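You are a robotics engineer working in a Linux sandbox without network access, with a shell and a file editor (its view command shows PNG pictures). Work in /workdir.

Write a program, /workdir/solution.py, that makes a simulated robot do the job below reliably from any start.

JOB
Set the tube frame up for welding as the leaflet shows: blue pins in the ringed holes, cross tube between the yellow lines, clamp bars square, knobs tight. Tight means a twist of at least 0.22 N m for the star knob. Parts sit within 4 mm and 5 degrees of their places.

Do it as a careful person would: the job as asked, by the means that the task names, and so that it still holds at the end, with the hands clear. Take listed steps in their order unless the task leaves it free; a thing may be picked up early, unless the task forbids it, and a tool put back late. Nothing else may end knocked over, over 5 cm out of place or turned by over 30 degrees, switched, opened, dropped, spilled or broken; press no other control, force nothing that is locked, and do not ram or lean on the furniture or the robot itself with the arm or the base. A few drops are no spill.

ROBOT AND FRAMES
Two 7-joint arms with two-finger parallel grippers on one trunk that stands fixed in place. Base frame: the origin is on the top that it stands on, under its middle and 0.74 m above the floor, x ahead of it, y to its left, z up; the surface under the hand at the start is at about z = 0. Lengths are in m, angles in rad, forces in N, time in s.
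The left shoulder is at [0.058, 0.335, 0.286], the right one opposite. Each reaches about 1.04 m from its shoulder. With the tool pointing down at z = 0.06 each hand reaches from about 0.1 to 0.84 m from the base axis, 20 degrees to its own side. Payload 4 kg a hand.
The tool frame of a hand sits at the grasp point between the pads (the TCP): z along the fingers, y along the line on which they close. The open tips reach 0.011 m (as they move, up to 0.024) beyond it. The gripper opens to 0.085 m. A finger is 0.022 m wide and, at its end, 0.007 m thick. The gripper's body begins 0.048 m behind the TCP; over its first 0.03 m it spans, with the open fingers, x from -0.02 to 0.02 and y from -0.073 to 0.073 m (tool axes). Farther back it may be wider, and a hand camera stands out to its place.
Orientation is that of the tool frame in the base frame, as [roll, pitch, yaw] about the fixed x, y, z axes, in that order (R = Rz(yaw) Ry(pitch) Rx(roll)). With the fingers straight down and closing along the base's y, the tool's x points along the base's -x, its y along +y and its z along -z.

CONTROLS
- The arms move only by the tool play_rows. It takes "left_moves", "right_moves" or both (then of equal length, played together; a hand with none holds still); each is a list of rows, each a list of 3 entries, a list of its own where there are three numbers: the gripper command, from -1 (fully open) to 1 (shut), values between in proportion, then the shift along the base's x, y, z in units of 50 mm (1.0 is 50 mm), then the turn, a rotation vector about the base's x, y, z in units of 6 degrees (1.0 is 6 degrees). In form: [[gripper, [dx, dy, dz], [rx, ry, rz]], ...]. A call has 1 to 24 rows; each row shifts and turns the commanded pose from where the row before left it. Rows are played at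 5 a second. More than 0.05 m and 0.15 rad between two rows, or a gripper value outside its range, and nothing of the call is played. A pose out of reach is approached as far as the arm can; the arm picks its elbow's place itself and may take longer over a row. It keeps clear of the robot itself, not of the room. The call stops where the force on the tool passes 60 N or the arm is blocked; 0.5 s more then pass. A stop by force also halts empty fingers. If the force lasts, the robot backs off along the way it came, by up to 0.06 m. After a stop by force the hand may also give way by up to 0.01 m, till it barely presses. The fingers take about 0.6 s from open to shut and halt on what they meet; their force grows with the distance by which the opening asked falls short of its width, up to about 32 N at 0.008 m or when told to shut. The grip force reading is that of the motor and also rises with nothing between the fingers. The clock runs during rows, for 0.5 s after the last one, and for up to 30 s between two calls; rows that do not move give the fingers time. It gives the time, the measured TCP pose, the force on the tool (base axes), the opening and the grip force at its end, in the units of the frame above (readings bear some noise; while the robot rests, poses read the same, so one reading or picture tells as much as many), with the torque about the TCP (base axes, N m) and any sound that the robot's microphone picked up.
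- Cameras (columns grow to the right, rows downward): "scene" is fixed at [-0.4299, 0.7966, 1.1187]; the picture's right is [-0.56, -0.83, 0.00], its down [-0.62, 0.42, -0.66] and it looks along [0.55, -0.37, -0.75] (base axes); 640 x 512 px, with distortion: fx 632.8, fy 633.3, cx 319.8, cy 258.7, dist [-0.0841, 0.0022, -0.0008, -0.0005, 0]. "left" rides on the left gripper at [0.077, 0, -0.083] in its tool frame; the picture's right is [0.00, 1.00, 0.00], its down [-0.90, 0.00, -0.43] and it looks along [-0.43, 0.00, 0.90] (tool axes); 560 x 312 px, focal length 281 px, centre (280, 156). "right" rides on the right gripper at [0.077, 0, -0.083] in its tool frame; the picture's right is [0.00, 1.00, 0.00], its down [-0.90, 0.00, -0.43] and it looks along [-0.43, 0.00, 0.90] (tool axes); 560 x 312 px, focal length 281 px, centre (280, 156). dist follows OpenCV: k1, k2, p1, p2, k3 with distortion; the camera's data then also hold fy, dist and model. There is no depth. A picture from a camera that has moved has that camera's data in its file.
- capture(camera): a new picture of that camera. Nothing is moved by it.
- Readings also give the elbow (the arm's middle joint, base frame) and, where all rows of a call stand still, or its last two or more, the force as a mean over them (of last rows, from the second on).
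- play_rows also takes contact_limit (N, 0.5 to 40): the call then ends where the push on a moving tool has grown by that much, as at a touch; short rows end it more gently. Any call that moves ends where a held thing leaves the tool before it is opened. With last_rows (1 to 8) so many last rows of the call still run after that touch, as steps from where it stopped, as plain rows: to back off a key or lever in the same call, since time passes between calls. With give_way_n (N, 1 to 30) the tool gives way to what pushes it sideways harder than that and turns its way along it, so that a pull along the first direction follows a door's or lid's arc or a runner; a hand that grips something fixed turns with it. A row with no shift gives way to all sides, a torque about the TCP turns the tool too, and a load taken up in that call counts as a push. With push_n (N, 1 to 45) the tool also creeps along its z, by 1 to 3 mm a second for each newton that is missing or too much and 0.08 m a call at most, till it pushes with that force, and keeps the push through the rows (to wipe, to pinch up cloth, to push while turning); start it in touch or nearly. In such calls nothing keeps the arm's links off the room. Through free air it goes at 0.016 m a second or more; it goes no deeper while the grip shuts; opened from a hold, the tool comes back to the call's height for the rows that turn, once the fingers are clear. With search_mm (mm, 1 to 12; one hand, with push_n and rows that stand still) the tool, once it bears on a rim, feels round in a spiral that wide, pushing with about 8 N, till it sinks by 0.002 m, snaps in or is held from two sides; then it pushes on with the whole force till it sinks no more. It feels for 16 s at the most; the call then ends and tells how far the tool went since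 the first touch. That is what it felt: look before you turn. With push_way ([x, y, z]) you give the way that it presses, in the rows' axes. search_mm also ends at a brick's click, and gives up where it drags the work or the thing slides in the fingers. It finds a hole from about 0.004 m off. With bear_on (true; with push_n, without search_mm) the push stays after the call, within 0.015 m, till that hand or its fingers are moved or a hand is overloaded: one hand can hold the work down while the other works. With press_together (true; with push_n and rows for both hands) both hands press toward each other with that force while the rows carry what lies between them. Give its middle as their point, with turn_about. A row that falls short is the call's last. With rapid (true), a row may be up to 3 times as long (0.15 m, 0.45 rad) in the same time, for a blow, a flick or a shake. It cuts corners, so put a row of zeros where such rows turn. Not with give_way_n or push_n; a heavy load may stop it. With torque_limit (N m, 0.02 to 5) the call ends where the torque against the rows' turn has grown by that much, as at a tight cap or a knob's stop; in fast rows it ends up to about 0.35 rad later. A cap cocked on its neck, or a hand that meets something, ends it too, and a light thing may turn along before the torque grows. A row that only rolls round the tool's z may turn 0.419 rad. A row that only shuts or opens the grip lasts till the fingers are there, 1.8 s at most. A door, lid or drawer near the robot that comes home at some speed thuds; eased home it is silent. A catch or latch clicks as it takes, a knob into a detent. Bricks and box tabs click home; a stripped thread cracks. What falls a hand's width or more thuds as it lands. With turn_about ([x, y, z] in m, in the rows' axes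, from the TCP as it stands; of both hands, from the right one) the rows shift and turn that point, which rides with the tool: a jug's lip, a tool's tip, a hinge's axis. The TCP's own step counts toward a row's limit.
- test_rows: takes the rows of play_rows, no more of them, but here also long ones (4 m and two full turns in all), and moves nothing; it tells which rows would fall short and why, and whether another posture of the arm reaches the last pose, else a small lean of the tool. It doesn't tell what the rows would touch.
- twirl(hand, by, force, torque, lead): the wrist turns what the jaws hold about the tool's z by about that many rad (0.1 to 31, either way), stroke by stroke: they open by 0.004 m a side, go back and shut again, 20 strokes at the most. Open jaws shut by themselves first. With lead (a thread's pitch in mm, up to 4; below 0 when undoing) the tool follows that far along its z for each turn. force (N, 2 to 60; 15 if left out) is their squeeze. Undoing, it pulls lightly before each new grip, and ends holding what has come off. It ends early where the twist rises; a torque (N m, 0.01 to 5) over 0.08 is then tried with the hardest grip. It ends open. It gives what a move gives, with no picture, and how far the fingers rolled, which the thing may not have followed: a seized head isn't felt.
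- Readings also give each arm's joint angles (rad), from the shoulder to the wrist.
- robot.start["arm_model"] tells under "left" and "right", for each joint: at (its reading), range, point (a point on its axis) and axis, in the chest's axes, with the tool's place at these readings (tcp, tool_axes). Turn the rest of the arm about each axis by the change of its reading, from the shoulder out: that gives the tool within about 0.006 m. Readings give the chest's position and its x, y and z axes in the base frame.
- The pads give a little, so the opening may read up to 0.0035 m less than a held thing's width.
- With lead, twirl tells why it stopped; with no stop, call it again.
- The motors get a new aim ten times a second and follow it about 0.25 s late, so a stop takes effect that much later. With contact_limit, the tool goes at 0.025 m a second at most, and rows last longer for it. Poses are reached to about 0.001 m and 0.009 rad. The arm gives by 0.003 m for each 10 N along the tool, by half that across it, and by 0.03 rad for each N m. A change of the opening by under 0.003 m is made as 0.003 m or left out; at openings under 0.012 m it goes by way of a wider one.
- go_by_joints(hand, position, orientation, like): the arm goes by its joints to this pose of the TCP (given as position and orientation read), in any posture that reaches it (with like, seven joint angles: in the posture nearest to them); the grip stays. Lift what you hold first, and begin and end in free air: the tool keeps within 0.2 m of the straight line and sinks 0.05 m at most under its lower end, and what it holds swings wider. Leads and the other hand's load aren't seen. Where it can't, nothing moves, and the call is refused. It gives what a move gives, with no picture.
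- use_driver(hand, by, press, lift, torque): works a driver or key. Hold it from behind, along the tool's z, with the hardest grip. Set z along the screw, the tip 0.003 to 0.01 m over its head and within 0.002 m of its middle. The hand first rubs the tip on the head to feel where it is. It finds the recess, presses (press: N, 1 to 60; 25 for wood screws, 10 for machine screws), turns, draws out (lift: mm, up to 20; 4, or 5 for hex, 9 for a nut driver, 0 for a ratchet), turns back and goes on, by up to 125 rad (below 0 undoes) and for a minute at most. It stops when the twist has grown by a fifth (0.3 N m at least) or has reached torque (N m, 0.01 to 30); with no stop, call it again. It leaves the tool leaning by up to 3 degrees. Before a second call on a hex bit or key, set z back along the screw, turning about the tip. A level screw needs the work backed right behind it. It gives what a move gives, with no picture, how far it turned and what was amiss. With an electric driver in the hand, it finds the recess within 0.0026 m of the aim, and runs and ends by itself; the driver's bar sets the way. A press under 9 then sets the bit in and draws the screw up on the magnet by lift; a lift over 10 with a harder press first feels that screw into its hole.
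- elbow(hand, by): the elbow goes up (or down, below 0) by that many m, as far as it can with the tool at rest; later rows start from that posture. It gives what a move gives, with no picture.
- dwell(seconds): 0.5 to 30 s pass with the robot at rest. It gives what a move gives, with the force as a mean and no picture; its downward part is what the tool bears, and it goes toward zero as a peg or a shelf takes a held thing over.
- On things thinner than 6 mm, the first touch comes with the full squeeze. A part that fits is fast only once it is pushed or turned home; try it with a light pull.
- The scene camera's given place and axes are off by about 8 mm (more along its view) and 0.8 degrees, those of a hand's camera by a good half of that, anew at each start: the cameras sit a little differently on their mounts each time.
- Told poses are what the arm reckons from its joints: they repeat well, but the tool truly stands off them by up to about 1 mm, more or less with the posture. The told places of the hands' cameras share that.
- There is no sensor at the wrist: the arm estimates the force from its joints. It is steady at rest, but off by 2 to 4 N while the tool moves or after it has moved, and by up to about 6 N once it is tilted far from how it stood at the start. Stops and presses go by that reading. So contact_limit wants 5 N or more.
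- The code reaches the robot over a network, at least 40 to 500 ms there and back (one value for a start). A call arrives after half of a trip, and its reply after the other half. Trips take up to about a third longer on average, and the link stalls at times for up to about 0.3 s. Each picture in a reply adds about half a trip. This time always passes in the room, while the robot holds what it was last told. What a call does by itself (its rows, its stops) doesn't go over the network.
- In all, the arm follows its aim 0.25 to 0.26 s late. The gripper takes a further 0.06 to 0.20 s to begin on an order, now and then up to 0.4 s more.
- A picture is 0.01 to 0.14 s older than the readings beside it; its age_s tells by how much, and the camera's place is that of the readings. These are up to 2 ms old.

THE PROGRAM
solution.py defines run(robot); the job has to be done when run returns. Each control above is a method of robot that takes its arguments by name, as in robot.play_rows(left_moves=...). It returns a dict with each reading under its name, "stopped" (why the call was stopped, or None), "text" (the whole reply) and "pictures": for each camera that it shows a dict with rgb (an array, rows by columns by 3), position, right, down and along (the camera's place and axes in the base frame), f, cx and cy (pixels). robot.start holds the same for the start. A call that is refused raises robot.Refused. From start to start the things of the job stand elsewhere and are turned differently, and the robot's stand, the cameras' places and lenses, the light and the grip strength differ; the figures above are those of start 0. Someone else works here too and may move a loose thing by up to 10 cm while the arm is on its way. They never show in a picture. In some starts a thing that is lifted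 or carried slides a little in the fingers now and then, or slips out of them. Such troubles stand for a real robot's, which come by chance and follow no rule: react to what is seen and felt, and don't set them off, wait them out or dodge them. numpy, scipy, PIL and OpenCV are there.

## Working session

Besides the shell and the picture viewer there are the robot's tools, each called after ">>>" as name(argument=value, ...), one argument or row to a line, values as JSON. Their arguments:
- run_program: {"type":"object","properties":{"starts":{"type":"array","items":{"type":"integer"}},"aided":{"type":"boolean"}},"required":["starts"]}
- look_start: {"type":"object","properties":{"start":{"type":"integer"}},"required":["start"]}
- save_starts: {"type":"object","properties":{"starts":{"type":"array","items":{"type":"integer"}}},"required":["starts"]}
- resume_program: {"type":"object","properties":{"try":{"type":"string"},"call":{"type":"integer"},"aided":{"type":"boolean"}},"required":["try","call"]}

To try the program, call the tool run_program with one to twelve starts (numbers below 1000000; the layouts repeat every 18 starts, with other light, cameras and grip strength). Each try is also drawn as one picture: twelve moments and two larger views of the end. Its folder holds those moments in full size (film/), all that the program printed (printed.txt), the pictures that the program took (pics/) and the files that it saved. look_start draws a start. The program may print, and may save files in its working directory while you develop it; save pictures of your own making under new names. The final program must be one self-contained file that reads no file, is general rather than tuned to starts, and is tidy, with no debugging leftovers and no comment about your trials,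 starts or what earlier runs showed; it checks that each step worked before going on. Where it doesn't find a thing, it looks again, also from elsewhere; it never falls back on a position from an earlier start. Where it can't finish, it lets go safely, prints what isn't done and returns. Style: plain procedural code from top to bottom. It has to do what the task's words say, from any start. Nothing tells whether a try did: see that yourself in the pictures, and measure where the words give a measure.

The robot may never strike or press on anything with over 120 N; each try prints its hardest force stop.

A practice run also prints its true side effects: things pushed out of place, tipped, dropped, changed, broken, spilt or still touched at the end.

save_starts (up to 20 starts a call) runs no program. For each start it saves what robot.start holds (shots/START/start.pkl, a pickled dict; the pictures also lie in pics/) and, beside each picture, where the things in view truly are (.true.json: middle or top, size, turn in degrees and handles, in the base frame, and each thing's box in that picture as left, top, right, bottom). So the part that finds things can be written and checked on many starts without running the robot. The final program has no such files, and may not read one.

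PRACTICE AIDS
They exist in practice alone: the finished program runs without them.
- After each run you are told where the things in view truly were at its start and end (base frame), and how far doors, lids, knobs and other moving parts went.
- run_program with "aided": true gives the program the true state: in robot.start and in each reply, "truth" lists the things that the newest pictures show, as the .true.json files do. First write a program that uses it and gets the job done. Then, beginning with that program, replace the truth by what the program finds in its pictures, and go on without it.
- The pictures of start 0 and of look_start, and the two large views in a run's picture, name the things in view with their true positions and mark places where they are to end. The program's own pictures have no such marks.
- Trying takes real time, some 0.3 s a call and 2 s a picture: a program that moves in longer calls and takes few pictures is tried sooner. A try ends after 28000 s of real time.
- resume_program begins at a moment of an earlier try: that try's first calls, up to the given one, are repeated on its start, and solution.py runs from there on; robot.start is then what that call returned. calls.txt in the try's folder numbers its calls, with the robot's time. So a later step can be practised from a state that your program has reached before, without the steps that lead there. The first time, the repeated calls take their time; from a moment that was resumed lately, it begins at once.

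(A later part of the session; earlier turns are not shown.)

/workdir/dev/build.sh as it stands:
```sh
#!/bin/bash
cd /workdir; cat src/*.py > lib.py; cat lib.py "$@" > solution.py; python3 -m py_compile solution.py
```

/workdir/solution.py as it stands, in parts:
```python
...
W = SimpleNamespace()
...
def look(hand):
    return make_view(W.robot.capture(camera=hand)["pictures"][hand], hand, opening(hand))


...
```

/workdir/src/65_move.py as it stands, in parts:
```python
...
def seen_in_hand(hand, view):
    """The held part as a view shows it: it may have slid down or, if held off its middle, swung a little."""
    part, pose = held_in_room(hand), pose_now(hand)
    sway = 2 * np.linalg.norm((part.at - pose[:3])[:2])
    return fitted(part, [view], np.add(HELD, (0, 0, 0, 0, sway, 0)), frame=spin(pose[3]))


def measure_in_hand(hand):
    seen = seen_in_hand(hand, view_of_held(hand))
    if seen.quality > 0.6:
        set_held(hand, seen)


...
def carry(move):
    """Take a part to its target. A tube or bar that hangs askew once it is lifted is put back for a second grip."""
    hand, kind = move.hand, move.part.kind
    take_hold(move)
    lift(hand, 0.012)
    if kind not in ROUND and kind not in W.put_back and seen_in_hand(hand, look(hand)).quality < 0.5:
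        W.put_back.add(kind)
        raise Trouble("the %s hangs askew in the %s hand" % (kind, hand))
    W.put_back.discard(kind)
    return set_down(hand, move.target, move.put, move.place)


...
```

```bash
cd /workdir && cat src/20_cam.py && sed -n 1,120p src/27_find.py && cat src/45_view.py
```

```text
# ---------------------------------------------------------------- cameras

def make_view(picture, hand, gap):
    told = np.array([picture["right"], picture["down"], picture["along"]], float).T
    view = SimpleNamespace(
        hand=hand, gap=gap, rgb=np.asarray(picture["rgb"]), told_at=np.array(picture["position"], float),
        told_axes=Rotation.from_matrix(told).as_matrix(), f=picture["f"],
        centre=np.array([picture["cx"], picture["cy"]], float))
    view.tool_axes = view.told_axes @ CAMERA_AXES.T
    view.tool_at = view.told_at - view.tool_axes @ CAMERA_AT
    return corrected(view)


def corrected(view):
    """Apply the camera's calibration, and work out the tones in which the parts stand out by about 1."""
    view.fingers = finger_mask(mounted(view, W.mount[view.hand]))
    view.smooth = cv2.GaussianBlur(view.rgb.astype(np.float32), (0, 0), 0.6) / W.white[view.hand]
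    red, green, blue = np.moveaxis(view.smooth, -1, 0)
    view.tones = {"blue": (blue - green) / np.sqrt(blue + green + 10) / 2.8,
                  "red": (red - 2 * green + blue) / np.sqrt(red + green + 10) / 3.8,
                  "pale": np.sqrt(np.minimum(red, 1.15 * blue) + 5) / 2.6,
                  "dark": -np.sqrt(red + green + blue + 5 * np.abs(cv2.blur(green - red, (3, 3))) + 15) / 6.5}
    view.tones["black"], view.tones["any"] = view.tones["dark"], np.sqrt(view.smooth + 10) / 3.5
    return view


def mounted(view, mount):
    """Correct the told camera place by the measured error of its mount."""
    view.at = view.told_at + view.told_axes @ mount[:3]
    view.axes = view.told_axes @ turned(mount[3:])
    return view


def project(view, points):
    local = (np.asarray(points) - view.at) @ view.axes
    return view.centre + view.f * local[..., :2] / np.maximum(local[..., 2:], 1e-3)


def back_project(view, pixels, z):
    flat = (np.asarray(pixels, float) - view.centre) / view.f
    rays = np.concatenate([flat, np.ones_like(flat[..., :1])], axis=-1) @ view.axes.T
    return view.at + rays * (z - view.at[2]) / np.minimum(rays[..., 2:], -1e-3)


def in_picture(view, pixels, margin=2):
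    rows, columns = view.rgb.shape[:2]
    return ((pixels >= margin) & (pixels <= np.array([columns, rows]) - 1 - margin)).all(axis=-1)


def finger_mask(view):
    """1 where the hand's own fingers may be in the picture."""
    mask, tip, half = np.zeros(view.rgb.shape[:2], np.uint8), tip_length(view.gap), view.gap / 2
    stations = [(tip + 0.001, half, half + 0.009, 0.0125), (tip - 0.02, half, half + 0.013, 0.0125),
                (tip - 0.039, half, half + 0.026, 0.0145), (-0.035, half + 0.002, 0.072, 0.021), (-0.05, 0.01, 0.075, 0.021)]
    for side, k in itertools.product((-1, 1), range(len(stations) - 1)):
        corners = np.array([(x * depth, side * y, z) for z, inner, outer, depth in stations[k:k + 2]
                            for x in (-1, 1) for y in (inner, outer)])
        pixels = project(view, view.tool_at + corners @ view.tool_axes.T)
        cv2.fillConvexPoly(mask, cv2.convexHull(np.round(pixels).astype(np.int32)), 1)
    return mask.astype(np.float32)


def in_view(view, pixels):
    """Whether pixels are in the picture and not behind the fingers."""
    return in_picture(view, pixels) & (sample(view.fingers, pixels) < 0.5)


def sample(image, pixels):
    flat = np.clip(pixels, -1000, 2000).reshape(-1, 2)
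    grid = np.zeros((len(flat) // 256 + 1, 256, 2), np.float32)
    grid.reshape(-1, 2)[:len(flat)] = flat
    values = cv2.remap(image, grid, None, cv2.INTER_LINEAR, borderMode=cv2.BORDER_REPLICATE)
    return values.reshape((-1,) + image.shape[2:])[:len(flat)].reshape(np.shape(pixels)[:-1] + image.shape[2:])


def steepest(image, pixels, normals, reach):
    """Where an image rises (a colour one: changes) most steeply along each normal: pixels, and how steeply."""
    steps = np.arange(-reach - 1, reach + 1.01, 0.25)
    profile = sample(image, pixels[..., None, :] + steps[:, None] * normals[..., None, :])
    slope = ndimage.gaussian_filter1d(profile, 2.0, axis=1, order=1, mode="nearest") * 4
    if image.ndim == 3:
        slope = np.linalg.norm(slope, axis=-1)
    k = slope[..., 4:-4].argmax(axis=-1)[..., None] + 4
    before, peak, after = (np.take_along_axis(slope, k + d, axis=-1)[..., 0] for d in (-1, 0, 1))
    shift = np.clip(0.5 * (before - after) / np.minimum(before - 2 * peak + after, -1e-6), -1, 1)
    return pixels + (steps[k[..., 0]] + 0.25 * shift)[..., None] * normals, peak


def fit_circle(view, image, centre, radius, reach):
    """Centre, radius and scatter (pixels) of a level circle at whose rim the image rises outward."""
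    ring = circle(1.0, count=32)
    pixels = project(view, centre + radius * ring)
    if not in_picture(view, pixels).all():
        return None
    along = np.roll(pixels, -1, axis=0) - np.roll(pixels, 1, axis=0)
    normals = along[:, ::-1] * [1, -1] / np.linalg.norm(along, axis=1, keepdims=True)
    normals *= np.sign(np.sum(normals * (pixels - pixels.mean(axis=0))))
    found, slope = steepest(image, pixels, normals, reach)
    rim = back_project(view, found, centre[2]) - centre
    pixel_size = radius / np.linalg.norm(pixels - pixels.mean(axis=0), axis=1).mean()
    design = np.column_stack([2 * rim[:, :2], np.ones(len(rim))])
    weight = np.ones(len(rim))
    for _ in range(5):
        x, y, c = np.linalg.lstsq(design * weight[:, None], (rim ** 2).sum(axis=1) * weight, rcond=None)[0]
        size = np.sqrt(max(c + x * x + y * y, 1e-9))
        miss = (np.linalg.norm(rim - [x, y, 0], axis=1) - size) / pixel_size
        weight = 1 / np.sqrt(1 + (miss / 0.4) ** 4)
    return centre + [x, y, 0], size, np.quantile(np.abs(miss), 0.8), np.quantile(slope, 0.2)


# ---------------------------------------------------------------- the plate

def yellowness(view):
    red, green, blue = np.moveaxis(view.smooth, -1, 0)
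    return np.minimum(red, 1.15 * green) - blue


def ring_candidates(view):
    """Places of yellow rings with a dark middle."""
    yellow = yellowness(view)
    mask = (yellow > 0.3 * view.smooth.max(axis=-1)) & (yellow > 25)
    contours, nesting = cv2.findContours(mask.astype(np.uint8), cv2.RETR_CCOMP, cv2.CHAIN_APPROX_NONE)
    places = []
    for k, contour in enumerate(contours):
        if nesting[0, k, 2] >= 0 and len(contour) > 15:
            rim = back_project(view, contour[:, 0], PLATE_TOP)
            radii = np.linalg.norm(rim - rim.mean(axis=0), axis=1)
            if 0.012 < radii.mean() < 0.020 and radii.std() < 0.0025:
                places.append(rim.mean(axis=0)[:2])
    return np.array(places).reshape(-1, 2)


def plate_from_rings(places):
    """The plate's (x, y, yaw) that explains most rings; None with fewer than four."""
    best, most = None, 3.0
    for a, b in itertools.combinations(places, 2):
        for p, q in itertools.permutations(RINGS, 2):
            if abs(np.linalg.norm(b - a) - np.linalg.norm(q - p)) > 0.012:
                continue
            yaw = bearing(b - a) - bearing(q - p)
            middle = (a + b) / 2 - spin(yaw)[:2, :2] @ (p + q) / 2
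            rings = on_plate(RINGS, plate=(*middle, yaw))[:, :2]
            miss = np.linalg.norm(rings[:, None] - places, axis=2).min(axis=1)
            score = np.sum(1 - 0.2 * miss[miss < 0.012] / 0.012)
            if score > most:
                facing = heading(yaw + np.pi / 2)[:2] @ middle > 0
                best, most = np.array([*middle, wrap(yaw if facing else yaw + np.pi)]), score
    return best


def plate_marks(view, plate, reach):
    """Jig coordinates and pixels of the rings and holes that show clearly."""
    grey, yellow = view.smooth.mean(axis=-1), -yellowness(view)
    marks, pixels = [], []
    for hole in HOLES:
        ringed = np.abs(RINGS - hole).sum(axis=1).min() < 1e-6
        image, radius, steep = (yellow, 0.016, 6.0) if ringed else (grey, 0.0077, 2.0)
        fit = fit_circle(view, image, on_plate(hole, plate=plate), radius, reach)
        fit = fit and fit_circle(view, image, fit[0], radius, 2)
        if fit and abs(fit[1] - radius) < 0.0013 and fit[2] < 0.4 and fit[3] > steep:
            marks.append(hole)
            pixels.append(project(view, fit[0]))
    return np.array(marks).reshape(-1, 2), np.array(pixels).reshape(-1, 2)


def registered(view):
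    """Trim the camera's place in a view of the jig by the holes that show in it."""
    marks, pixels = plate_marks(view, W.plate, 3)
    if len(marks) < 6:
        return view

    def misses(trim):
        return np.append((project(mounted(view, W.mount[view.hand] + trim), on_plate(marks)) - pixels).ravel() / 0.2,
                         trim / np.repeat([0.001, 0.002], 3))

    return mounted(view, W.mount[view.hand] + least_squares(misses, np.zeros(6), loss="soft_l1", x_scale=0.001).x)


# ---------------------------------------------------------------- finding parts in pictures

def depth_below(kind, axes):
    """How far a part with these axes reaches below its middle; a pin's shank may be in a hole."""
    pieces = PIECES[kind][:1] if kind == "pin" else PIECES[kind]
    return -(np.vstack(pieces) @ axes[2]).min()


def levels_under(kind, point):
    """The heights on which a part may rest here, the likeliest first."""
    if over_plate(point, 0.005):
        return [PLATE_TOP + rise for rise in {"pin": (0, 0.016), "knob": (0.03, 0, 0.02)}.get(kind, (0, 0.02))]
    return [PIN_BLOCK_TOP, 0.0, 0.016, PIN_BLOCK_TOP + 0.016] if kind == "pin" else [0.0, PIN_BLOCK_TOP]


def canonical(part):
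    """The same part, with those of its alike axes that put z up most and, for a pin, y level."""
    if part.kind == "pin":
        side = np.cross(UP, part.axes[:, 2]) + [0, 1e-9, 0]
        part.axes = np.column_stack([np.cross(unit(side), part.axes[:, 2]), unit(side), part.axes[:, 2]])
    elif part.kind != "knob":
        alike = [np.eye(3), turned([0, np.pi, 0])]
        alike += [turned([side * np.pi / 2, 0, 0]) for side in (-1, 1) if part.kind == "cross tube"]
        part.axes = max((part.axes @ turn for turn in alike), key=lambda axes: axes[2, 2])
    return part


def laid_flat(part):
    """The part on its nearest flat side, on the nearest level that may bear it."""
    if part.kind == "knob" and 0.3 < part.axes[2, 2] < 0.88:
        up = max(circle(np.sin(KNOB_SLANT), np.cos(KNOB_SLANT), 5) @ part.axes.T, key=lambda up: up[2])
    elif part.kind in ROUND and abs(part.axes[2, 2]) < 0.7:
        up = unit(UP - part.axes[2, 2] * part.axes[:, 2])
    else:
        k = 2 if part.kind in ROUND else 1 + np.argmax(np.abs(part.axes[2, 1:]))
        up = part.axes[:, k] * np.sign(part.axes[2, k])
    axes = Rotation.align_vectors([UP], [up])[0].as_matrix() @ part.axes
    heights = np.add(levels_under(part.kind, part.at), depth_below(part.kind, axes))
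    return new_part(part.kind, [*part.at[:2], heights[np.argmin(np.abs(heights - part.at[2]))]], axes)


def measured(part, views, reaches=(0.006, 0.003, 0.002)):
    """The part as it lies in the views: flat, unless it matches clearly better aslant."""
    flat = fitted(laid_flat(part), views, FLAT, reaches)
    if flat.quality > 0.92:
        return canonical(flat)
    free = fitted(part, views, FREE, reaches)
    flat = max(flat, fitted(laid_flat(free), views, FLAT, reaches[1:]), key=quality)
    return canonical(flat if flat.quality > free.quality - 0.12 else free)


def quality(part):
    return part.quality


def covered(view, pixel, kinds):
    """Whether a pixel belongs to a known part of these kinds."""
    return any(part.kind in kinds and outside_by(project(view, corners_of(part)), pixel) < 4 for part in W.parts)


def on_bench(point):
    return block_distances(point, tall_obstacles()) > 0 and (np.abs(to_plate(point)) < (0.8, 0.5)).all()


def blobs(view, kind):
    """The pixels of patches that have a round part's tone and about its size, the clearest first."""
    radius, least, contrast = {"pin": (0.009, 0.45, 0.4), "knob": (0.017, -2.45, 0.22)}[kind]
    steps = np.arange(-1.3, 1.3, 0.0025 / view.at[2]) * view.at[2]
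    points = np.stack(np.meshgrid(view.at[0] + steps, view.at[1] + steps, [0.03]), axis=-1)[:, :, 0]
    pixels, cells = project(view, points), radius / 0.0025
    tone = sample(view.tones[TONE[kind]], pixels)
    inside, blurred = cv2.GaussianBlur(tone, (0, 0), cells / 2), cv2.GaussianBlur(tone, (0, 0), 1.0)
    rim = [np.roll(blurred, np.round(step[:2]).astype(int), axis=(0, 1)) for step in circle(cells + 5.5, count=8)]
    score = (inside - np.sort(rim, axis=0)[5]) * (inside > least) * in_view(view, pixels)
    peaks = (score > contrast) & (score == ndimage.maximum_filter(score, int(3 * cells)))
    if kind == "knob":
        peaks &= ~over_plate(points, -0.005)
    return [pixels[peaks][k] for k in np.argsort(-score[peaks]) if on_bench(points[peaks][k])]


def round_guesses(view, views, kind, pixel, fallen):
    """Poses that a pin or knob seen about this pixel may have; a fallen one may lie any way up."""
    turns = [spin(yaw) for yaw in ((0.0,) if kind == "pin" else (0.0, 0.31, 0.63, 0.94))]
    ways, levels = [np.eye(3)], levels_under(kind, back_project(view, pixel, 0.04))
    if fallen:
        ways += [turned([0, np.pi, 0])] + [spin(k * np.pi / 6) @ turned([0, tilt, 0])
                                           for tilt in (np.pi / 2, KNOB_SLANT) for k in range(12)]
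    steps = np.linspace(-0.6, 0.6, 11) * HALF[kind][0]
    shifts = np.array([(x, y, 0) for x in steps for y in steps])
    for axes in (way @ turn for way in ways for turn in turns):
        middles = [back_project(view, pixel, level + depth_below(kind, axes))
                   for level in (levels if fallen else levels[:1])]
        yield best_placed(new_part(kind, middles[0], axes), views, np.vstack([middle + shifts for middle in middles]))


def best_placed(part, views, places):
    """The part at that of the places where its outline matches the views best, by a quick and lenient measure."""
    total, count = np.zeros(len(places)), 5
    for view in views:
        _, pixels, normals, tones, shown = outline(part, view, [])
        tone, shown = view.tones[TONE[part.kind]], shown & (tones != "any")
        pixels = pixels[shown] + (project(view, places) - project(view, part.at))[:, None]
        span = normals[shown] * 0.003 * view.f / np.linalg.norm(part.at - view.at)
        total += np.clip((sample(tone, pixels - span) - sample(tone, pixels + span)) / 0.35, -1, 1).sum(axis=1)
        count += shown.sum()
    part.at, part.quality = places[np.argmax(total)], total.max() / count
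    return part


def round_part_at(view, views, kind, pixel, fallen):
    """The pin or knob that matches best about this pixel, in a list that is empty if none matches."""
    near = [other for other in views if shows(other, back_project(view, pixel[None], 0.025))[0]]
    guesses = sorted(round_guesses(view, near, kind, pixel, fallen), key=quality)[-16:]
    guesses = sorted((fitted(guess, near, FLAT) for guess in guesses if guess.quality > 0.45), key=quality)[-4:]
    return sorted((measured(guess, views) for guess in guesses), key=quality)[-1:]


def round_parts(views, kind, fallen):


# ---------------------------------------------------------------- choosing where to look from

def sight(poses, points, nearest):
    """How well each point shows from each pose: 0 if out of the picture, 1 from close above."""
    axes = axes_of(poses)
    rays = points - (poses[:, :3] + axes @ CAMERA_AT)[:, None]
    local = rays @ (axes @ CAMERA_AXES)
    distance = np.linalg.norm(rays, axis=-1)
    shown = ((np.abs(local[..., 0]) < 0.88 * local[..., 2]) & (local[..., 1] > -0.48 * local[..., 2])
             & (local[..., 1] < 0.1 * local[..., 2]))
    return shown * np.maximum(-rays[..., 2] / distance, 0) ** 2 * np.minimum(1, nearest / distance)


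def unhidden(cameras, points):
    """Whether no tall obstacle stands between each camera and each point."""
    shares = np.linspace(0.03, 0.85, 12)[:, None]
    along = points[None, :, None] + shares * (cameras[:, None, None] - points[None, :, None])
    return block_distances(along, tall_obstacles()).min(axis=-1) > 0.006


def go_and_look(hand, points, nearest, had, avoid=(), along=UP):
    """Look from the pose that adds most to how well the points have been seen (had).

    Returns the view and how well it shows each point. The camera keeps away from the views to avoid;
    a step in the direction along doesn't count for that.
    """
    aims = points[np.argsort(had, kind="stable")[:max(1, np.sum(had < 0.3))]]
    aims = np.vstack([aims[::len(aims) // 24 + 1], aims.mean(axis=0)])
    angles = np.array([(0, 0, 0, yaw, lean, 0) for yaw in np.arange(16) * np.pi / 8 for lean in (-0.45, -0.2, 0.1, 0.4)])
    axes = axes_of(angles)
    poses = np.vstack([angles + np.pad(aim - axes @ (CAMERA_AT + distance * np.array([-0.28, 0, 0.96])), ((0, 0), (0, 3)))
                       for aim in aims for distance in nearest * np.array([0.85, 1.1, 1.45])])
    poses = poses[(ease(hand, poses) > 0.1) & (poses[:, 2] < 0.38)]
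    if not len(poses):
        return None, None
    shown, now = sight(poses, points, nearest), pose_now(hand)
    cameras = poses[:, :3] + axes_of(poses) @ CAMERA_AT
    worth = (1 - 0.03 * np.abs(twist_of(hand, poses) - twist_of(hand, now))
             - 0.15 * np.linalg.norm(poses[:, :3] - now[:3], axis=1) - 0.1 * np.abs(poses[:, 4]))
    for view in avoid:
        apart = np.linalg.norm(np.cross((cameras - view.at) * [1, 1, 0], along), axis=1)
        worth *= np.minimum(1, 0.1 + apart / (0.5 * nearest))
    best = np.argsort(-np.maximum(shown - had, 0).sum(axis=1) * worth)[:400]
    best = best[clearance(balls_at(poses[best], hand_balls(opening(hand))), obstacles()) > 0.03][:120]
    if not len(best):
        return None, None
    shown = shown[best] * unhidden(cameras[best], points)
    gain = np.maximum(shown - had, 0).sum(axis=1) * worth[best]
    for k in np.argsort(-gain)[:min(12, np.sum(gain > 0.02 * len(points)))]:
        try:
            travel(hand, poses[best[k]])
        except OutOfReach:
            continue
        return look(hand), shown[k]
    return None, None


def look_aside(hand, by):
    """Look from a step away, or as far the other way; with no room for that, from where the hand is."""
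    for side in (1, -1):
        way = line(pose_now(hand), moved(pose_now(hand), side * by), 0.02)
        room = clearance(balls_at(way, laden(opening(hand), W.held[hand])), obstacles())
        if ease(hand, way).min() > 0.03 and room.min() > 0.004 and can_follow(hand, way):
            must_shift(hand, way[-1])
            break
    return look(hand)


def scan(hand, points, nearest=0.36, avoid=()):
    """Views, one after the other, till the points that this hand can see have all been seen."""
    points = points[block_distances(points, tall_obstacles()) > 0.01]
    had, views = np.zeros(len(points)), []
    while len(views) < 9 and np.sum(had < 0.3) > 0.02 * len(points):
        view, shown = go_and_look(hand, points, nearest, had, avoid)
        if view is None:
            break
        had = np.maximum(had, np.where(shown > 0.3, 1.0, shown))
        views.append(view)
    return views


def bench_points(u_from, u_to, v_from=-0.22, v_to=0.33):
    points = on_plate([(u, v) for u in np.arange(u_from, u_to + 0.01, 0.045) for v in np.arange(v_from, v_to, 0.045)])
    return points * [1, 1, 0] + 0.02 * UP
```

```bash
cd /workdir && python3 - <<'EOF'
p='src/65_move.py'
s=open(p).read()
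s=s.replace('''def measure_in_hand(hand):
''','''def hangs_askew(hand):
    """Whether the held part fails to show as it was gripped. It mirrors the dark hand, so its hue counts too."""
    view = look(hand)
    view.tones["pale"] = 0.5 * view.tones["pale"] + view.tones["red"]
    return seen_in_hand(hand, view).quality < 0.5


def measure_in_hand(hand):
''',1)
s=s.replace("kind not in W.put_back and seen_in_hand(hand, look(hand)).quality < 0.5:","kind not in W.put_back and hangs_askew(hand):",1)
open(p,'w').write(s)
EOF
dev/build.sh && diff good/solution_045.py solution.py; grep -n "^def look(" -A14 solution.py
```

```text
1695a1696,1702
> def hangs_askew(hand):
>     """Whether the held part fails to show as it was gripped. It mirrors the dark hand, so its hue counts too."""
>     view = look(hand)
>     view.tones["pale"] = 0.5 * view.tones["pale"] + view.tones["red"]
>     return seen_in_hand(hand, view).quality < 0.5
> 
> 
1765c1772
<     if kind not in ROUND and kind not in W.put_back and seen_in_hand(hand, look(hand)).quality < 0.5:
---
>     if kind not in ROUND and kind not in W.put_back and hangs_askew(hand):
876:def look(hand):
877-    return make_view(W.robot.capture(camera=hand)["pictures"][hand], hand, opening(hand))
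878-
879-
880-# ---------------------------------------------------------------- reach and clearance
881-
882-def block(at, yaw, half, top, rounding=0.0, slope=0.0):
883-    """An upright obstacle; its top may rise by slope along its second axis."""
884-    return np.array([at[0], at[1], yaw, half[0], half[1], top, rounding, slope])
885-
886-
887-def tall_obstacles():
888-    """The camera mast, the arms' columns and the leaflet."""
889-    blocks = [block((0, 0), 0, (0, 0), 0.09, 0.055), block((-0.02, 0), 0, (0.062, 0), 0.125, 0.034),
890-              block((-0.05, 0), 0, (0.05, 0), 1.5, 0.02)]
```

>>> run_program(
  starts=[138,139,140,141,142,143,144,145,146,147,148,149],
)

```text
start 138: the program ran to its end; ended at 1193 s after 597 calls; force stops 0; side effects: none; picture: runs/047_start138/film.png
truly, at the start (base frame, m): stop pin middle [0.424, -0.055, 0.025], turned -116.0 degrees; stop pin middle [0.399, -0.108, 0.025], turned -116.0 degrees; stop pin middle [0.374, -0.16, 0.025], turned -116.0 degrees; stop pin middle [0.478, -0.081, 0.025], turned -116.0 degrees; stop pin middle [0.453, -0.134, 0.025], turned -116.0 degrees; stop pin middle [0.428, -0.186, 0.025], turned -116.0 degrees; long mitred tube middle [0.556, 0.577, 0.01], turned -10.0 degrees; short mitred tube middle [0.49, 0.461, 0.01], turned -99.0 degrees; clamp bar middle [0.256, -0.235, 0.005], turned -107.0 degrees; long mitred tube middle [0.518, 0.68, 0.01], turned 4.0 degrees; short mitred tube middle [0.547, 0.452, 0.01], turned -103.0 degrees; clamp bar middle [0.339, -0.323, 0.005], turned -101.0 degrees; cross tube middle [0.674, 0.465, 0.01], turned -124.0 degrees; star knob middle [0.573, -0.112, 0.012], turned 31.0 degrees; star knob middle [0.557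, -0.188, 0.012], turned -77.0 degrees; beech pin block middle [0.426, -0.121, 0.011], turned -116.0 degrees
truly, at the end (base frame, m): stop pin middle [0.33, 0.293, 0.039], turned -79.0 degrees; stop pin middle [0.299, 0.096, 0.039], turned -107.0 degrees; stop pin middle [0.437, 0.327, 0.039], turned -57.0 degrees; stop pin middle [0.528, 0.262, 0.039], turned -79.0 degrees; stop pin middle [0.391, 0.03, 0.039], turned -101.0 degrees; long mitred tube middle [0.336, 0.191, 0.046], turned -99.0 degrees; short mitred tube middle [0.432, 0.305, 0.046], turned 171.0 degrees; clamp bar middle [0.425, 0.253, 0.061], turned -99.0 degrees; long mitred tube middle [0.49, 0.167, 0.046], turned 81.0 degrees; short mitred tube middle [0.394, 0.053, 0.046], turned -9.0 degrees; clamp bar middle [0.401, 0.105, 0.061], turned 81.0 degrees; cross tube middle [0.413, 0.179, 0.046], turned -9.0 degrees; star knob middle [0.426, 0.254, 0.078], turned 38.0 degrees; star knob middle [0.403, 0.103, 0.078], turned -55.0 degrees; oilstone case middle [0.302, -0.533, 0.023], turned -103.0 degrees
Trouble: the pin slipped out of the left hand.

start 139: the program ran to its end; ended at 1012 s after 505 calls; force stops 0; side effects: none; picture: runs/047_start139/film.png
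truly, at the start (base frame, m): stop pin middle [0.339, -0.066, 0.025], turned -112.0 degrees; stop pin middle [0.317, -0.12, 0.025], turned -112.0 degrees; stop pin middle [0.295, -0.173, 0.025], turned -112.0 degrees; stop pin middle [0.394, -0.089, 0.025], turned -112.0 degrees; stop pin middle [0.372, -0.142, 0.025], turned -112.0 degrees; stop pin middle [0.35, -0.196, 0.025], turned -112.0 degrees; long mitred tube middle [0.463, 0.574, 0.01], turned -7.0 degrees; short mitred tube middle [0.451, 0.43, 0.01], turned -128.0 degrees; clamp bar middle [0.251, -0.249, 0.005], turned -95.0 degrees; long mitred tube middle [0.539, 0.665, 0.01], turned -38.0 degrees; short mitred tube middle [0.543, 0.417, 0.01], turned -101.0 degrees; clamp bar middle [0.332, -0.366, 0.005], turned -87.0 degrees; cross tube middle [0.6, 0.416, 0.01], turned -99.0 degrees; star knob middle [0.568, -0.171, 0.012], turned 82.0 degrees; star knob middle [0.421, -0.296, 0.012], turned -127.0 degrees; beech pin block middle [0.344, -0.131, 0.011], turned -112.0 degrees
truly, at the end (base frame, m): stop pin middle [0.351, 0.008, 0.039], turned -103.0 degrees; stop pin middle [0.46, 0.034, 0.039], turned -80.0 degrees; stop pin middle [0.505, 0.23, 0.039], turned -62.0 degrees; stop pin middle [0.309, 0.274, 0.039], turned -80.0 degrees; stop pin middle [0.265, 0.079, 0.039], turned -102.0 degrees; stop pin middle [0.419, 0.301, 0.039], turned -58.0 degrees; long mitred tube middle [0.461, 0.138, 0.046], turned 77.0 degrees; short mitred tube middle [0.414, 0.279, 0.046], turned 167.0 degrees; clamp bar middle [0.402, 0.227, 0.061], turned -103.0 degrees; long mitred tube middle [0.309, 0.172, 0.046], turned -103.0 degrees; short mitred tube middle [0.356, 0.03, 0.046], turned -13.0 degrees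; clamp bar middle [0.367, 0.081, 0.061], turned -103.0 degrees; cross tube middle [0.386, 0.154, 0.046], turned 167.0 degrees; star knob middle [0.402, 0.229, 0.078], turned 84.0 degrees; star knob middle [0.368, 0.08, 0.078], turned -104.0 degrees; oilstone case middle [0.225, -0.548, 0.023], turned -107.0 degrees

start 140: the program ran to its end; ended at 1208 s after 485 calls; force stops 0; side effects: none; picture: runs/047_start140/film.png
truly, at the start (base frame, m): stop pin middle [0.4, -0.115, 0.025], turned -85.0 degrees; stop pin middle [0.405, -0.173, 0.025], turned -85.0 degrees; stop pin middle [0.41, -0.231, 0.025], turned -85.0 degrees; stop pin middle [0.46, -0.11, 0.025], turned -85.0 degrees; stop pin middle [0.465, -0.168, 0.025], turned -85.0 degrees; stop pin middle [0.47, -0.226, 0.025], turned -85.0 degrees; long mitred tube middle [0.291, 0.564, 0.01], turned 4.0 degrees; short mitred tube middle [0.301, 0.447, 0.01], turned -77.0 degrees; clamp bar middle [0.27, -0.248, 0.005], turned -65.0 degrees; long mitred tube middle [0.362, 0.662, 0.01], turned -169.0 degrees; short mitred tube middle [0.38, 0.454, 0.01], turned -85.0 degrees; clamp bar middle [0.344, -0.411, 0.005], turned -94.0 degrees; cross tube middle [0.494, 0.452, 0.01], turned -100.0 degrees; star knob middle [0.524, -0.135, 0.012], turned -83.0 degrees; star knob middle [0.621, -0.159, 0.012], turned 97.0 degrees; leaflet middle [0.603, 0.157, 0.133], turned -85.0 degrees
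truly, at the end (base frame, m): stop pin middle [0.326, 0.285, 0.039], turned -34.0 degrees; stop pin middle [0.353, -0.014, 0.039], turned -58.0 degrees; stop pin middle [0.248, 0.027, 0.039], turned -34.0 degrees; stop pin middle [0.43, 0.244, 0.039], turned -57.0 degrees; stop pin middle [0.23, 0.226, 0.039], turned -35.0 degrees; stop pin middle [0.448, 0.045, 0.039], turned -58.0 degrees; long mitred tube middle [0.262, 0.128, 0.046], turned -85.0 degrees; short mitred tube middle [0.327, 0.262, 0.046], turned -175.0 degrees; clamp bar middle [0.333, 0.21, 0.061], turned -85.0 degrees; long mitred tube middle [0.417, 0.142, 0.046], turned 95.0 degrees; short mitred tube middle [0.349, 0.008, 0.046], turned 5.0 degrees; clamp bar middle [0.346, 0.06, 0.061], turned -85.0 degrees; cross tube middle [0.34, 0.135, 0.046], turned -175.0 degrees; star knob middle [0.333, 0.209, 0.078], turned -64.0 degrees; star knob middle [0.345, 0.062, 0.078], turned 114.0 degrees; oilstone case middle [0.404, -0.582, 0.023], turned -89.0 degrees

start 141: the program ran to its end; ended at 1224 s after 583 calls; force stops 0; side effects: none; picture: runs/047_start141/film.png
truly, at the start (base frame, m): stop pin middle [0.413, -0.043, 0.025], turned -81.0 degrees; stop pin middle [0.422, -0.1, 0.025], turned -81.0 degrees; stop pin middle [0.431, -0.158, 0.025], turned -81.0 degrees; stop pin middle [0.472, -0.034, 0.025], turned -81.0 degrees; stop pin middle [0.481, -0.091, 0.025], turned -81.0 degrees; stop pin middle [0.49, -0.148, 0.025], turned -81.0 degrees; long mitred tube middle [0.288, 0.629, 0.01], turned 15.0 degrees; short mitred tube middle [0.295, 0.484, 0.01], turned -80.0 degrees; clamp bar middle [0.453, -0.242, 0.005], turned -76.0 degrees; long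 mitred tube middle [0.294, 0.731, 0.01], turned -156.0 degrees; short mitred tube middle [0.363, 0.499, 0.01], turned -61.0 degrees; clamp bar middle [0.405, -0.337, 0.005], turned -84.0 degrees; cross tube middle [0.431, 0.544, 0.01], turned -82.0 degrees; star knob middle [0.616, -0.022, 0.012], turned -83.0 degrees; star knob middle [0.554, -0.1, 0.012], turned -63.0 degrees; welding wire pack middle [0.525, 0.75, 0.025], turned -85.0 degrees
truly, at the end (base frame, m): stop pin middle [0.446, 0.107, 0.039], turned -71.0 degrees; stop pin middle [0.303, 0.336, 0.039], turned -25.0 degrees; stop pin middle [0.357, 0.04, 0.039], turned -49.0 degrees; stop pin middle [0.412, 0.304, 0.039], turned -48.0 degrees; stop pin middle [0.248, 0.072, 0.039], turned -50.0 degrees; stop pin middle [0.214, 0.269, 0.039], turned -25.0 degrees; long mitred tube middle [0.253, 0.174, 0.046], turned -80.0 degrees; short mitred tube middle [0.307, 0.313, 0.046], turned -170.0 degrees; clamp bar middle [0.317, 0.261, 0.061], turned 100.0 degrees; long mitred tube middle [0.406, 0.201, 0.046], turned 100.0 degrees; short mitred tube middle [0.351, 0.062, 0.046], turned 10.0 degrees; clamp bar middle [0.343, 0.113, 0.061], turned -80.0 degrees; cross tube middle [0.329, 0.188, 0.046], turned -170.0 degrees; star knob middle [0.343, 0.112, 0.078], turned -82.0 degrees; star knob middle [0.318, 0.261, 0.078], turned -40.0 degrees; oilstone case middle [0.455, -0.521, 0.023], turned -84.0 degrees
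Trouble: the clamp bar slipped out of the right hand.
Trouble: the knob was not gripped.

start 142: the program ran to its end; ended at 1009 s after 508 calls; force stops 0; side effects: none; picture: runs/047_start142/film.png
truly, at the start (base frame, m): stop pin middle [0.392, -0.089, 0.025], turned -80.0 degrees; stop pin middle [0.402, -0.146, 0.025], turned -80.0 degrees; stop pin middle [0.413, -0.203, 0.025], turned -80.0 degrees; stop pin middle [0.451, -0.078, 0.025], turned -80.0 degrees; stop pin middle [0.461, -0.135, 0.025], turned -80.0 degrees; stop pin middle [0.472, -0.192, 0.025], turned -80.0 degrees; long mitred tube middle [0.327, 0.583, 0.01], turned 8.0 degrees; short mitred tube middle [0.307, 0.451, 0.01], turned -70.0 degrees; clamp bar middle [0.485, -0.272, 0.005], turned -75.0 degrees; long mitred tube middle [0.206, 0.693, 0.01], turned 179.0 degrees; short mitred tube middle [0.376, 0.446, 0.01], turned -85.0 degrees; clamp bar middle [0.383, -0.384, 0.005], turned -81.0 degrees; cross tube middle [0.525, 0.49, 0.01], turned -94.0 degrees; star knob middle [0.608, -0.094, 0.012], turned -69.0 degrees; star knob middle [0.63, -0.192, 0.012], turned -95.0 degrees; beech pin block middle [0.432, -0.141, 0.011], turned -80.0 degrees
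truly, at the end (base frame, m): stop pin middle [0.263, 0.035, 0.039], turned -47.0 degrees; stop pin middle [0.324, 0.299, 0.039], turned -26.0 degrees; stop pin middle [0.371, 0.001, 0.039], turned -48.0 degrees; stop pin middle [0.43, 0.265, 0.039], turned -48.0 degrees; stop pin middle [0.232, 0.233, 0.039], turned -25.0 degrees; stop pin middle [0.462, 0.067, 0.039], turned -47.0 degrees; long mitred tube middle [0.27, 0.138, 0.046], turned -81.0 degrees; short mitred tube middle [0.366, 0.023, 0.046], turned 9.0 degrees; clamp bar middle [0.335, 0.225, 0.061], turned -81.0 degrees; long mitred tube middle [0.424, 0.162, 0.046], turned 99.0 degrees; short mitred tube middle [0.326, 0.276, 0.046], turned -171.0 degrees; clamp bar middle [0.359, 0.076, 0.061], turned -81.0 degrees; cross tube middle [0.347, 0.15, 0.046], turned -171.0 degrees; star knob middle [0.359, 0.075, 0.078], turned -61.0 degrees; oilstone case middle [0.459, -0.561, 0.023], turned -85.0 degrees; punch holder middle [0.238, -0.702, 0.008], turned 9.0 degrees

start 143: the program ran to its end; ended at 1207 s after 599 calls; force stops 0; side effects: none; picture: runs/047_start143/film.png
truly, at the start (base frame, m): stop pin middle [0.297, -0.1, 0.025], turned -67.0 degrees; stop pin middle [0.32, -0.153, 0.025], turned -67.0 degrees; stop pin middle [0.342, -0.207, 0.025], turned -67.0 degrees; stop pin middle [0.352, -0.076, 0.025], turned -67.0 degrees; stop pin middle [0.375, -0.13, 0.025], turned -67.0 degrees; stop pin middle [0.397, -0.183, 0.025], turned -67.0 degrees; long mitred tube middle [0.316, 0.639, 0.01], turned 17.0 degrees; short mitred tube middle [0.338, 0.458, 0.01], turned -62.0 degrees; clamp bar middle [0.291, -0.265, 0.005], turned -96.0 degrees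; long mitred tube middle [0.465, 0.737, 0.01], turned 178.0 degrees; short mitred tube middle [0.457, 0.461, 0.01], turned -77.0 degrees; clamp bar middle [0.285, -0.339, 0.005], turned -116.0 degrees; cross tube middle [0.54, 0.395, 0.01], turned -89.0 degrees; star knob middle [0.543, -0.105, 0.012], turned -78.0 degrees; star knob middle [0.517, -0.221, 0.012], turned -102.0 degrees; beech pin block middle [0.347, -0.141, 0.011], turned -67.0 degrees
truly, at the end (base frame, m): stop pin middle [0.335, 0.016, 0.039], turned -52.0 degrees; stop pin middle [0.367, 0.314, 0.039], turned -5.0 degrees; stop pin middle [0.44, 0.055, 0.039], turned -51.0 degrees; stop pin middle [0.462, 0.254, 0.039], turned -28.0 degrees; stop pin middle [0.262, 0.276, 0.039], turned -28.0 degrees; stop pin middle [0.24, 0.077, 0.039], turned -28.0 degrees; long mitred tube middle [0.428, 0.156, 0.046], turned 84.0 degrees; short mitred tube middle [0.365, 0.292, 0.046], turned 174.0 degrees; clamp bar middle [0.36, 0.24, 0.061], turned -96.0 degrees; long mitred tube middle [0.274, 0.173, 0.046], turned -96.0 degrees; short mitred tube middle [0.337, 0.039, 0.046], turned -6.0 degrees; clamp bar middle [0.343, 0.091, 0.061], turned 84.0 degrees; cross tube middle [0.351, 0.165, 0.046], turned 174.0 degrees; star knob middle [0.343, 0.089, 0.078], turned -76.0 degrees; star knob middle [0.36, 0.239, 0.078], turned -65.0 degrees; oilstone case middle [0.273, -0.55, 0.023], turned -100.0 degrees

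start 144: the program ran to its end; ended at 1157 s after 571 calls; force stops 0; side effects: none; picture: runs/047_start144/film.png
truly, at the start (base frame, m): stop pin middle [0.398, -0.046, 0.025], turned -90.0 degrees; stop pin middle [0.399, -0.104, 0.025], turned -90.0 degrees; stop pin middle [0.399, -0.162, 0.025], turned -90.0 degrees; stop pin middle [0.458, -0.045, 0.025], turned -90.0 degrees; stop pin middle [0.459, -0.103, 0.025], turned -90.0 degrees; stop pin middle [0.459, -0.161, 0.025], turned -90.0 degrees; long mitred tube middle [0.312, 0.617, 0.01], turned 18.0 degrees; short mitred tube middle [0.268, 0.474, 0.01], turned -99.0 degrees; clamp bar middle [0.455, -0.232, 0.005], turned -83.0 degrees; long mitred tube middle [0.301, 0.681, 0.01], turned 14.0 degrees; short mitred tube middle [0.351, 0.477, 0.01], turned -74.0 degrees; clamp bar middle [0.454, -0.322, 0.005], turned -65.0 degrees; cross tube middle [0.41, 0.486, 0.01], turned -85.0 degrees; star knob middle [0.678, 0.051, 0.012], turned -175.0 degrees; star knob middle [0.551, -0.11, 0.012], turned 112.0 degrees; beech pin block middle [0.429, -0.104, 0.011], turned -90.0 degrees
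truly, at the end (base frame, m): stop pin middle [0.208, 0.256, 0.039], turned -47.0 degrees; stop pin middle [0.358, 0.033, 0.039], turned -78.0 degrees; stop pin middle [0.296, 0.327, 0.039], turned -33.0 degrees; stop pin middle [0.404, 0.298, 0.039], turned -55.0 degrees; stop pin middle [0.445, 0.103, 0.039], turned -73.0 degrees; stop pin middle [0.249, 0.062, 0.039], turned -54.0 degrees; long mitred tube middle [0.25, 0.163, 0.046], turned -78.0 degrees; short mitred tube middle [0.354, 0.055, 0.046], turned 12.0 degrees; clamp bar middle [0.311, 0.253, 0.061], turned 102.0 degrees; long mitred tube middle [0.403, 0.195, 0.046], turned 102.0 degrees; short mitred tube middle [0.301, 0.304, 0.046], turned -168.0 degrees; clamp bar middle [0.342, 0.107, 0.061], turned -78.0 degrees; cross tube middle [0.326, 0.18, 0.046], turned -168.0 degrees; star knob middle [0.341, 0.106, 0.078], turned -161.0 degrees; punch holder middle [0.261, -0.677, 0.008], turned 12.0 degrees; oilstone case middle [0.474, -0.525, 0.023], turned -82.0 degrees

start 145: the program ran to its end; ended at 1079 s after 524 calls; force stops 0; side effects: none; picture: runs/047_start145/film.png
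truly, at the start (base frame, m): stop pin middle [0.394, -0.104, 0.025], turned -109.0 degrees; stop pin middle [0.375, -0.158, 0.025], turned -109.0 degrees; stop pin middle [0.355, -0.213, 0.025], turned -109.0 degrees; stop pin middle [0.45, -0.124, 0.025], turned -109.0 degrees; stop pin middle [0.431, -0.178, 0.025], turned -109.0 degrees; stop pin middle [0.412, -0.233, 0.025], turned -109.0 degrees; long mitred tube middle [0.499, 0.549, 0.01], turned -12.0 degrees; short mitred tube middle [0.387, 0.427, 0.01], turned -88.0 degrees; clamp bar middle [0.218, -0.225, 0.005], turned -76.0 degrees; long mitred tube middle [0.545, 0.653, 0.01], turned -11.0 degrees; short mitred tube middle [0.52, 0.41, 0.01], turned -83.0 degrees; clamp bar middle [0.301, -0.38, 0.005], turned -92.0 degrees; cross tube middle [0.596, 0.4, 0.01], turned -110.0 degrees; star knob middle [0.54, -0.164, 0.012], turned -94.0 degrees; star knob middle [0.554, -0.246, 0.012], turned -93.0 degrees; beech pin block middle [0.403, -0.168, 0.011], turned -109.0 degrees
truly, at the end (base frame, m): stop pin middle [0.303, 0.259, 0.039], turned -76.0 degrees; stop pin middle [0.411, 0.287, 0.039], turned -55.0 degrees; stop pin middle [0.26, 0.063, 0.039], turned -99.0 degrees; stop pin middle [0.499, 0.217, 0.039], turned -76.0 degrees; stop pin middle [0.457, 0.021, 0.039], turned -100.0 degrees; stop pin middle [0.347, -0.007, 0.039], turned -98.0 degrees; long mitred tube middle [0.456, 0.123, 0.046], turned 78.0 degrees; short mitred tube middle [0.406, 0.264, 0.046], turned 168.0 degrees; clamp bar middle [0.395, 0.212, 0.061], turned -102.0 degrees; long mitred tube middle [0.303, 0.155, 0.046], turned -102.0 degrees; short mitred tube middle [0.352, 0.015, 0.046], turned -12.0 degrees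; clamp bar middle [0.364, 0.067, 0.061], turned -102.0 degrees; cross tube middle [0.379, 0.14, 0.046], turned 167.0 degrees; star knob middle [0.364, 0.065, 0.078], turned -82.0 degrees; star knob middle [0.396, 0.212, 0.078], turned -65.0 degrees; oilstone case middle [0.227, -0.564, 0.023], turned -106.0 degrees

start 146: the program ran to its end; ended at 1241 s after 547 calls; force stops 0; side effects: none; picture: runs/047_start146/film.png
truly, at the start (base frame, m): stop pin middle [0.189, 0.032, 0.025], turned -135.0 degrees; stop pin middle [0.148, -0.009, 0.025], turned -135.0 degrees; stop pin middle [0.107, -0.05, 0.025], turned -135.0 degrees; stop pin middle [0.232, -0.01, 0.025], turned -135.0 degrees; stop pin middle [0.191, -0.051, 0.025], turned -135.0 degrees; stop pin middle [0.15, -0.092, 0.025], turned -135.0 degrees; long mitred tube middle [0.747, 0.398, 0.01], turned -54.0 degrees; short mitred tube middle [0.664, 0.272, 0.01], turned -149.0 degrees; clamp bar middle [0.082, -0.159, 0.005], turned -146.0 degrees; long mitred tube middle [0.896, 0.379, 0.01], turned -33.0 degrees; short mitred tube middle [0.702, 0.216, 0.01], turned -152.0 degrees; clamp bar middle [-0.06, -0.107, 0.005], turned -143.0 degrees; cross tube middle [0.787, 0.115, 0.01], turned -165.0 degrees; star knob middle [0.254, -0.12, 0.012], turned -143.0 degrees; star knob middle [0.205, -0.236, 0.012], turned -112.0 degrees; leaflet middle [0.554, -0.072, 0.133], turned -149.0 degrees
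truly, at the end (base frame, m): stop pin middle [0.434, 0.28, 0.039], turned -78.0 degrees; stop pin middle [0.285, 0.056, 0.039], turned -107.0 degrees; stop pin middle [0.547, 0.116, 0.039], turned -78.0 degrees; stop pin middle [0.382, 0.001, 0.039], turned -124.0 degrees; stop pin middle [0.269, 0.167, 0.039], turned -99.0 degrees; stop pin middle [0.532, 0.226, 0.039], turned -78.0 degrees; long mitred tube middle [0.452, 0.078, 0.046], turned 35.0 degrees; short mitred tube middle [0.513, 0.213, 0.046], turned 124.0 degrees; clamp bar middle [0.47, 0.183, 0.061], turned -145.0 degrees; long mitred tube middle [0.365, 0.205, 0.046], turned -145.0 degrees; short mitred tube middle [0.304, 0.069, 0.046], turned -55.0 degrees; clamp bar middle [0.346, 0.098, 0.061], turned -145.0 degrees; cross tube middle [0.408, 0.142, 0.046], turned -55.0 degrees; star knob middle [0.469, 0.182, 0.078], turned -113.0 degrees; star knob middle [0.347, 0.097, 0.078], turned -83.0 degrees; welding rod pack middle [0.261, -0.386, 0.025], turned -143.0 degrees
Trouble: the pin slipped out of the left hand.

start 147: the program ran to its end; ended at 1229 s after 597 calls; force stops 0; side effects: none; picture: runs/047_start147/film.png
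truly, at the start (base frame, m): stop pin middle [0.391, -0.075, 0.025], turned -62.0 degrees; stop pin middle [0.418, -0.127, 0.025], turned -62.0 degrees; stop pin middle [0.445, -0.178, 0.025], turned -62.0 degrees; stop pin middle [0.444, -0.047, 0.025], turned -62.0 degrees; stop pin middle [0.471, -0.098, 0.025], turned -62.0 degrees; stop pin middle [0.498, -0.15, 0.025], turned -62.0 degrees; long mitred tube middle [0.235, 0.642, 0.01], turned 26.0 degrees; short mitred tube middle [0.329, 0.491, 0.01], turned -72.0 degrees; clamp bar middle [0.386, -0.259, 0.005], turned -82.0 degrees; long mitred tube middle [0.272, 0.735, 0.01], turned -171.0 degrees; short mitred tube middle [0.382, 0.494, 0.01], turned -81.0 degrees; clamp bar middle [0.522, -0.329, 0.005], turned -62.0 degrees; cross tube middle [0.43, 0.515, 0.01], turned -75.0 degrees; star knob middle [0.598, -0.007, 0.012], turned -112.0 degrees; star knob middle [0.592, -0.18, 0.012], turned 158.0 degrees; beech pin block middle [0.444, -0.112, 0.011], turned -62.0 degrees
truly, at the end (base frame, m): stop pin middle [0.355, 0.034, 0.039], turned -54.0 degrees; stop pin middle [0.316, 0.332, 0.039], turned -4.0 degrees; stop pin middle [0.421, 0.295, 0.039], turned -9.0 degrees; stop pin middle [0.448, 0.097, 0.039], turned -55.0 degrees; stop pin middle [0.249, 0.071, 0.039], turned -28.0 degrees; stop pin middle [0.223, 0.27, 0.039], turned -5.0 degrees; long mitred tube middle [0.258, 0.173, 0.046], turned -83.0 degrees; short mitred tube middle [0.353, 0.057, 0.046], turned 8.0 degrees; clamp bar middle [0.344, 0.108, 0.061], turned -83.0 degrees; long mitred tube middle [0.412, 0.193, 0.046], turned 98.0 degrees; short mitred tube middle [0.318, 0.31, 0.046], turned -173.0 degrees; clamp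 bar middle [0.326, 0.258, 0.061], turned -83.0 degrees; cross tube middle [0.335, 0.182, 0.046], turned -172.0 degrees; star knob middle [0.345, 0.107, 0.078], turned -108.0 degrees; star knob middle [0.324, 0.257, 0.078], turned -173.0 degrees; oilstone case middle [0.428, -0.531, 0.023], turned -87.0 degrees
Trouble: the knob was not gripped.

start 148: the program ran to its end; ended at 1292 s after 594 calls; force stops 0; side effects: none; picture: runs/047_start148/film.png
truly, at the start (base frame, m): stop pin middle [0.145, -0.086, 0.025], turned -164.0 degrees; stop pin middle [0.089, -0.102, 0.025], turned -164.0 degrees; stop pin middle [0.217, -0.127, 0.025], turned -164.0 degrees; stop pin middle [0.162, -0.143, 0.025], turned -164.0 degrees; stop pin middle [0.106, -0.159, 0.025], turned -164.0 degrees; long mitred tube middle [0.742, 0.316, 0.01], turned -56.0 degrees; short mitred tube middle [0.631, 0.274, 0.01], turned -167.0 degrees; clamp bar middle [0.001, -0.147, 0.005], turned -154.0 degrees; long mitred tube middle [0.806, 0.387, 0.01], turned 144.0 degrees; short mitred tube middle [0.649, 0.188, 0.01], turned -139.0 degrees; clamp bar middle [-0.08, -0.172, 0.005], turned -129.0 degrees; cross tube middle [0.707, 0.148, 0.01], turned -146.0 degrees; star knob middle [0.344, -0.199, 0.012], turned -120.0 degrees; star knob middle [0.187, -0.28, 0.012], turned -161.0 degrees; leaflet middle [0.583, -0.082, 0.133], turned -148.0 degrees; beech pin block middle [0.153, -0.114, 0.011], turned -164.0 degrees
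truly, at the end (base frame, m): stop pin middle [0.389, 0.249, 0.039], turned -111.0 degrees; stop pin middle [0.329, -0.028, 0.039], turned -132.0 degrees; stop pin middle [0.221, 0.141, 0.039], turned -179.0 degrees; stop pin middle [0.485, 0.192, 0.039], turned -109.0 degrees; stop pin middle [0.497, 0.08, 0.039], turned -110.0 degrees; stop pin middle [0.232, 0.03, 0.039], turned -130.0 degrees; long mitred tube middle [0.402, 0.045, 0.046], turned 32.0 degrees; short mitred tube middle [0.466, 0.179, 0.046], turned 123.0 degrees; clamp bar middle [0.296, 0.07, 0.061], turned -148.0 degrees; long mitred tube middle [0.317, 0.177, 0.046], turned -147.0 degrees; short mitred tube middle [0.252, 0.042, 0.046], turned -58.0 degrees; clamp bar middle [0.423, 0.151, 0.061], turned -148.0 degrees; cross tube middle [0.358, 0.112, 0.046], turned -58.0 degrees; star knob middle [0.422, 0.15, 0.078], turned -99.0 degrees; star knob middle [0.295, 0.07, 0.078], turned -156.0 degrees; welding rod pack middle [0.194, -0.41, 0.025], turned -145.0 degrees
Trouble: the long tube was not gripped.
Trouble: the cross tube slipped out of the left hand.

start 149: the program ran to its end; ended at 1412 s after 607 calls; force stops 0; side effects: none; picture: runs/047_start149/film.png
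truly, at the start (base frame, m): stop pin middle [0.284, -0.126, 0.025], turned -116.0 degrees; stop pin middle [0.259, -0.178, 0.025], turned -116.0 degrees; stop pin middle [0.234, -0.231, 0.025], turned -116.0 degrees; stop pin middle [0.338, -0.152, 0.025], turned -116.0 degrees; stop pin middle [0.313, -0.205, 0.025], turned -116.0 degrees; stop pin middle [0.288, -0.257, 0.025], turned -116.0 degrees; long mitred tube middle [0.602, 0.482, 0.01], turned -29.0 degrees; short mitred tube middle [0.512, 0.393, 0.01], turned -118.0 degrees; clamp bar middle [0.117, -0.25, 0.005], turned -120.0 degrees; long mitred tube middle [0.638, 0.54, 0.01], turned -28.0 degrees; short mitred tube middle [0.598, 0.336, 0.01], turned -111.0 degrees; clamp bar middle [0.103, -0.164, 0.005], turned -107.0 degrees; cross tube middle [0.641, 0.285, 0.01], turned -123.0 degrees; star knob middle [0.488, -0.183, 0.012], turned -148.0 degrees; star knob middle [0.348, -0.311, 0.012], turned -116.0 degrees; leaflet middle [0.675, 0.06, 0.133], turned -116.0 degrees
truly, at the end (base frame, m): stop pin middle [0.407, -0.011, 0.039], turned -101.0 degrees; stop pin middle [0.448, 0.255, 0.039], turned -57.0 degrees; stop pin middle [0.336, 0.263, 0.039], turned -60.0 degrees; stop pin middle [0.509, 0.161, 0.039], turned -78.0 degrees; stop pin middle [0.234, 0.09, 0.039], turned -107.0 degrees; stop pin middle [0.295, -0.004, 0.039], turned -102.0 degrees; long mitred tube middle [0.438, 0.086, 0.046], turned 59.0 degrees; short mitred tube middle [0.437, 0.235, 0.046], turned 149.0 degrees; clamp bar middle [0.333, 0.06, 0.061], turned -121.0 degrees; long mitred tube middle [0.304, 0.165, 0.046], turned -121.0 degrees; short mitred tube middle [0.307, 0.015, 0.046], turned -31.0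 degrees; clamp bar middle [0.409, 0.19, 0.061], turned -120.0 degrees; cross tube middle [0.371, 0.126, 0.046], turned -31.0 degrees; star knob middle [0.408, 0.189, 0.078], turned -135.0 degrees; star knob middle [0.333, 0.06, 0.078], turned -110.0 degrees; welding rod pack middle [0.459, -0.414, 0.025], turned -119.0 degrees
Trouble: the clamp bar was not gripped.
```

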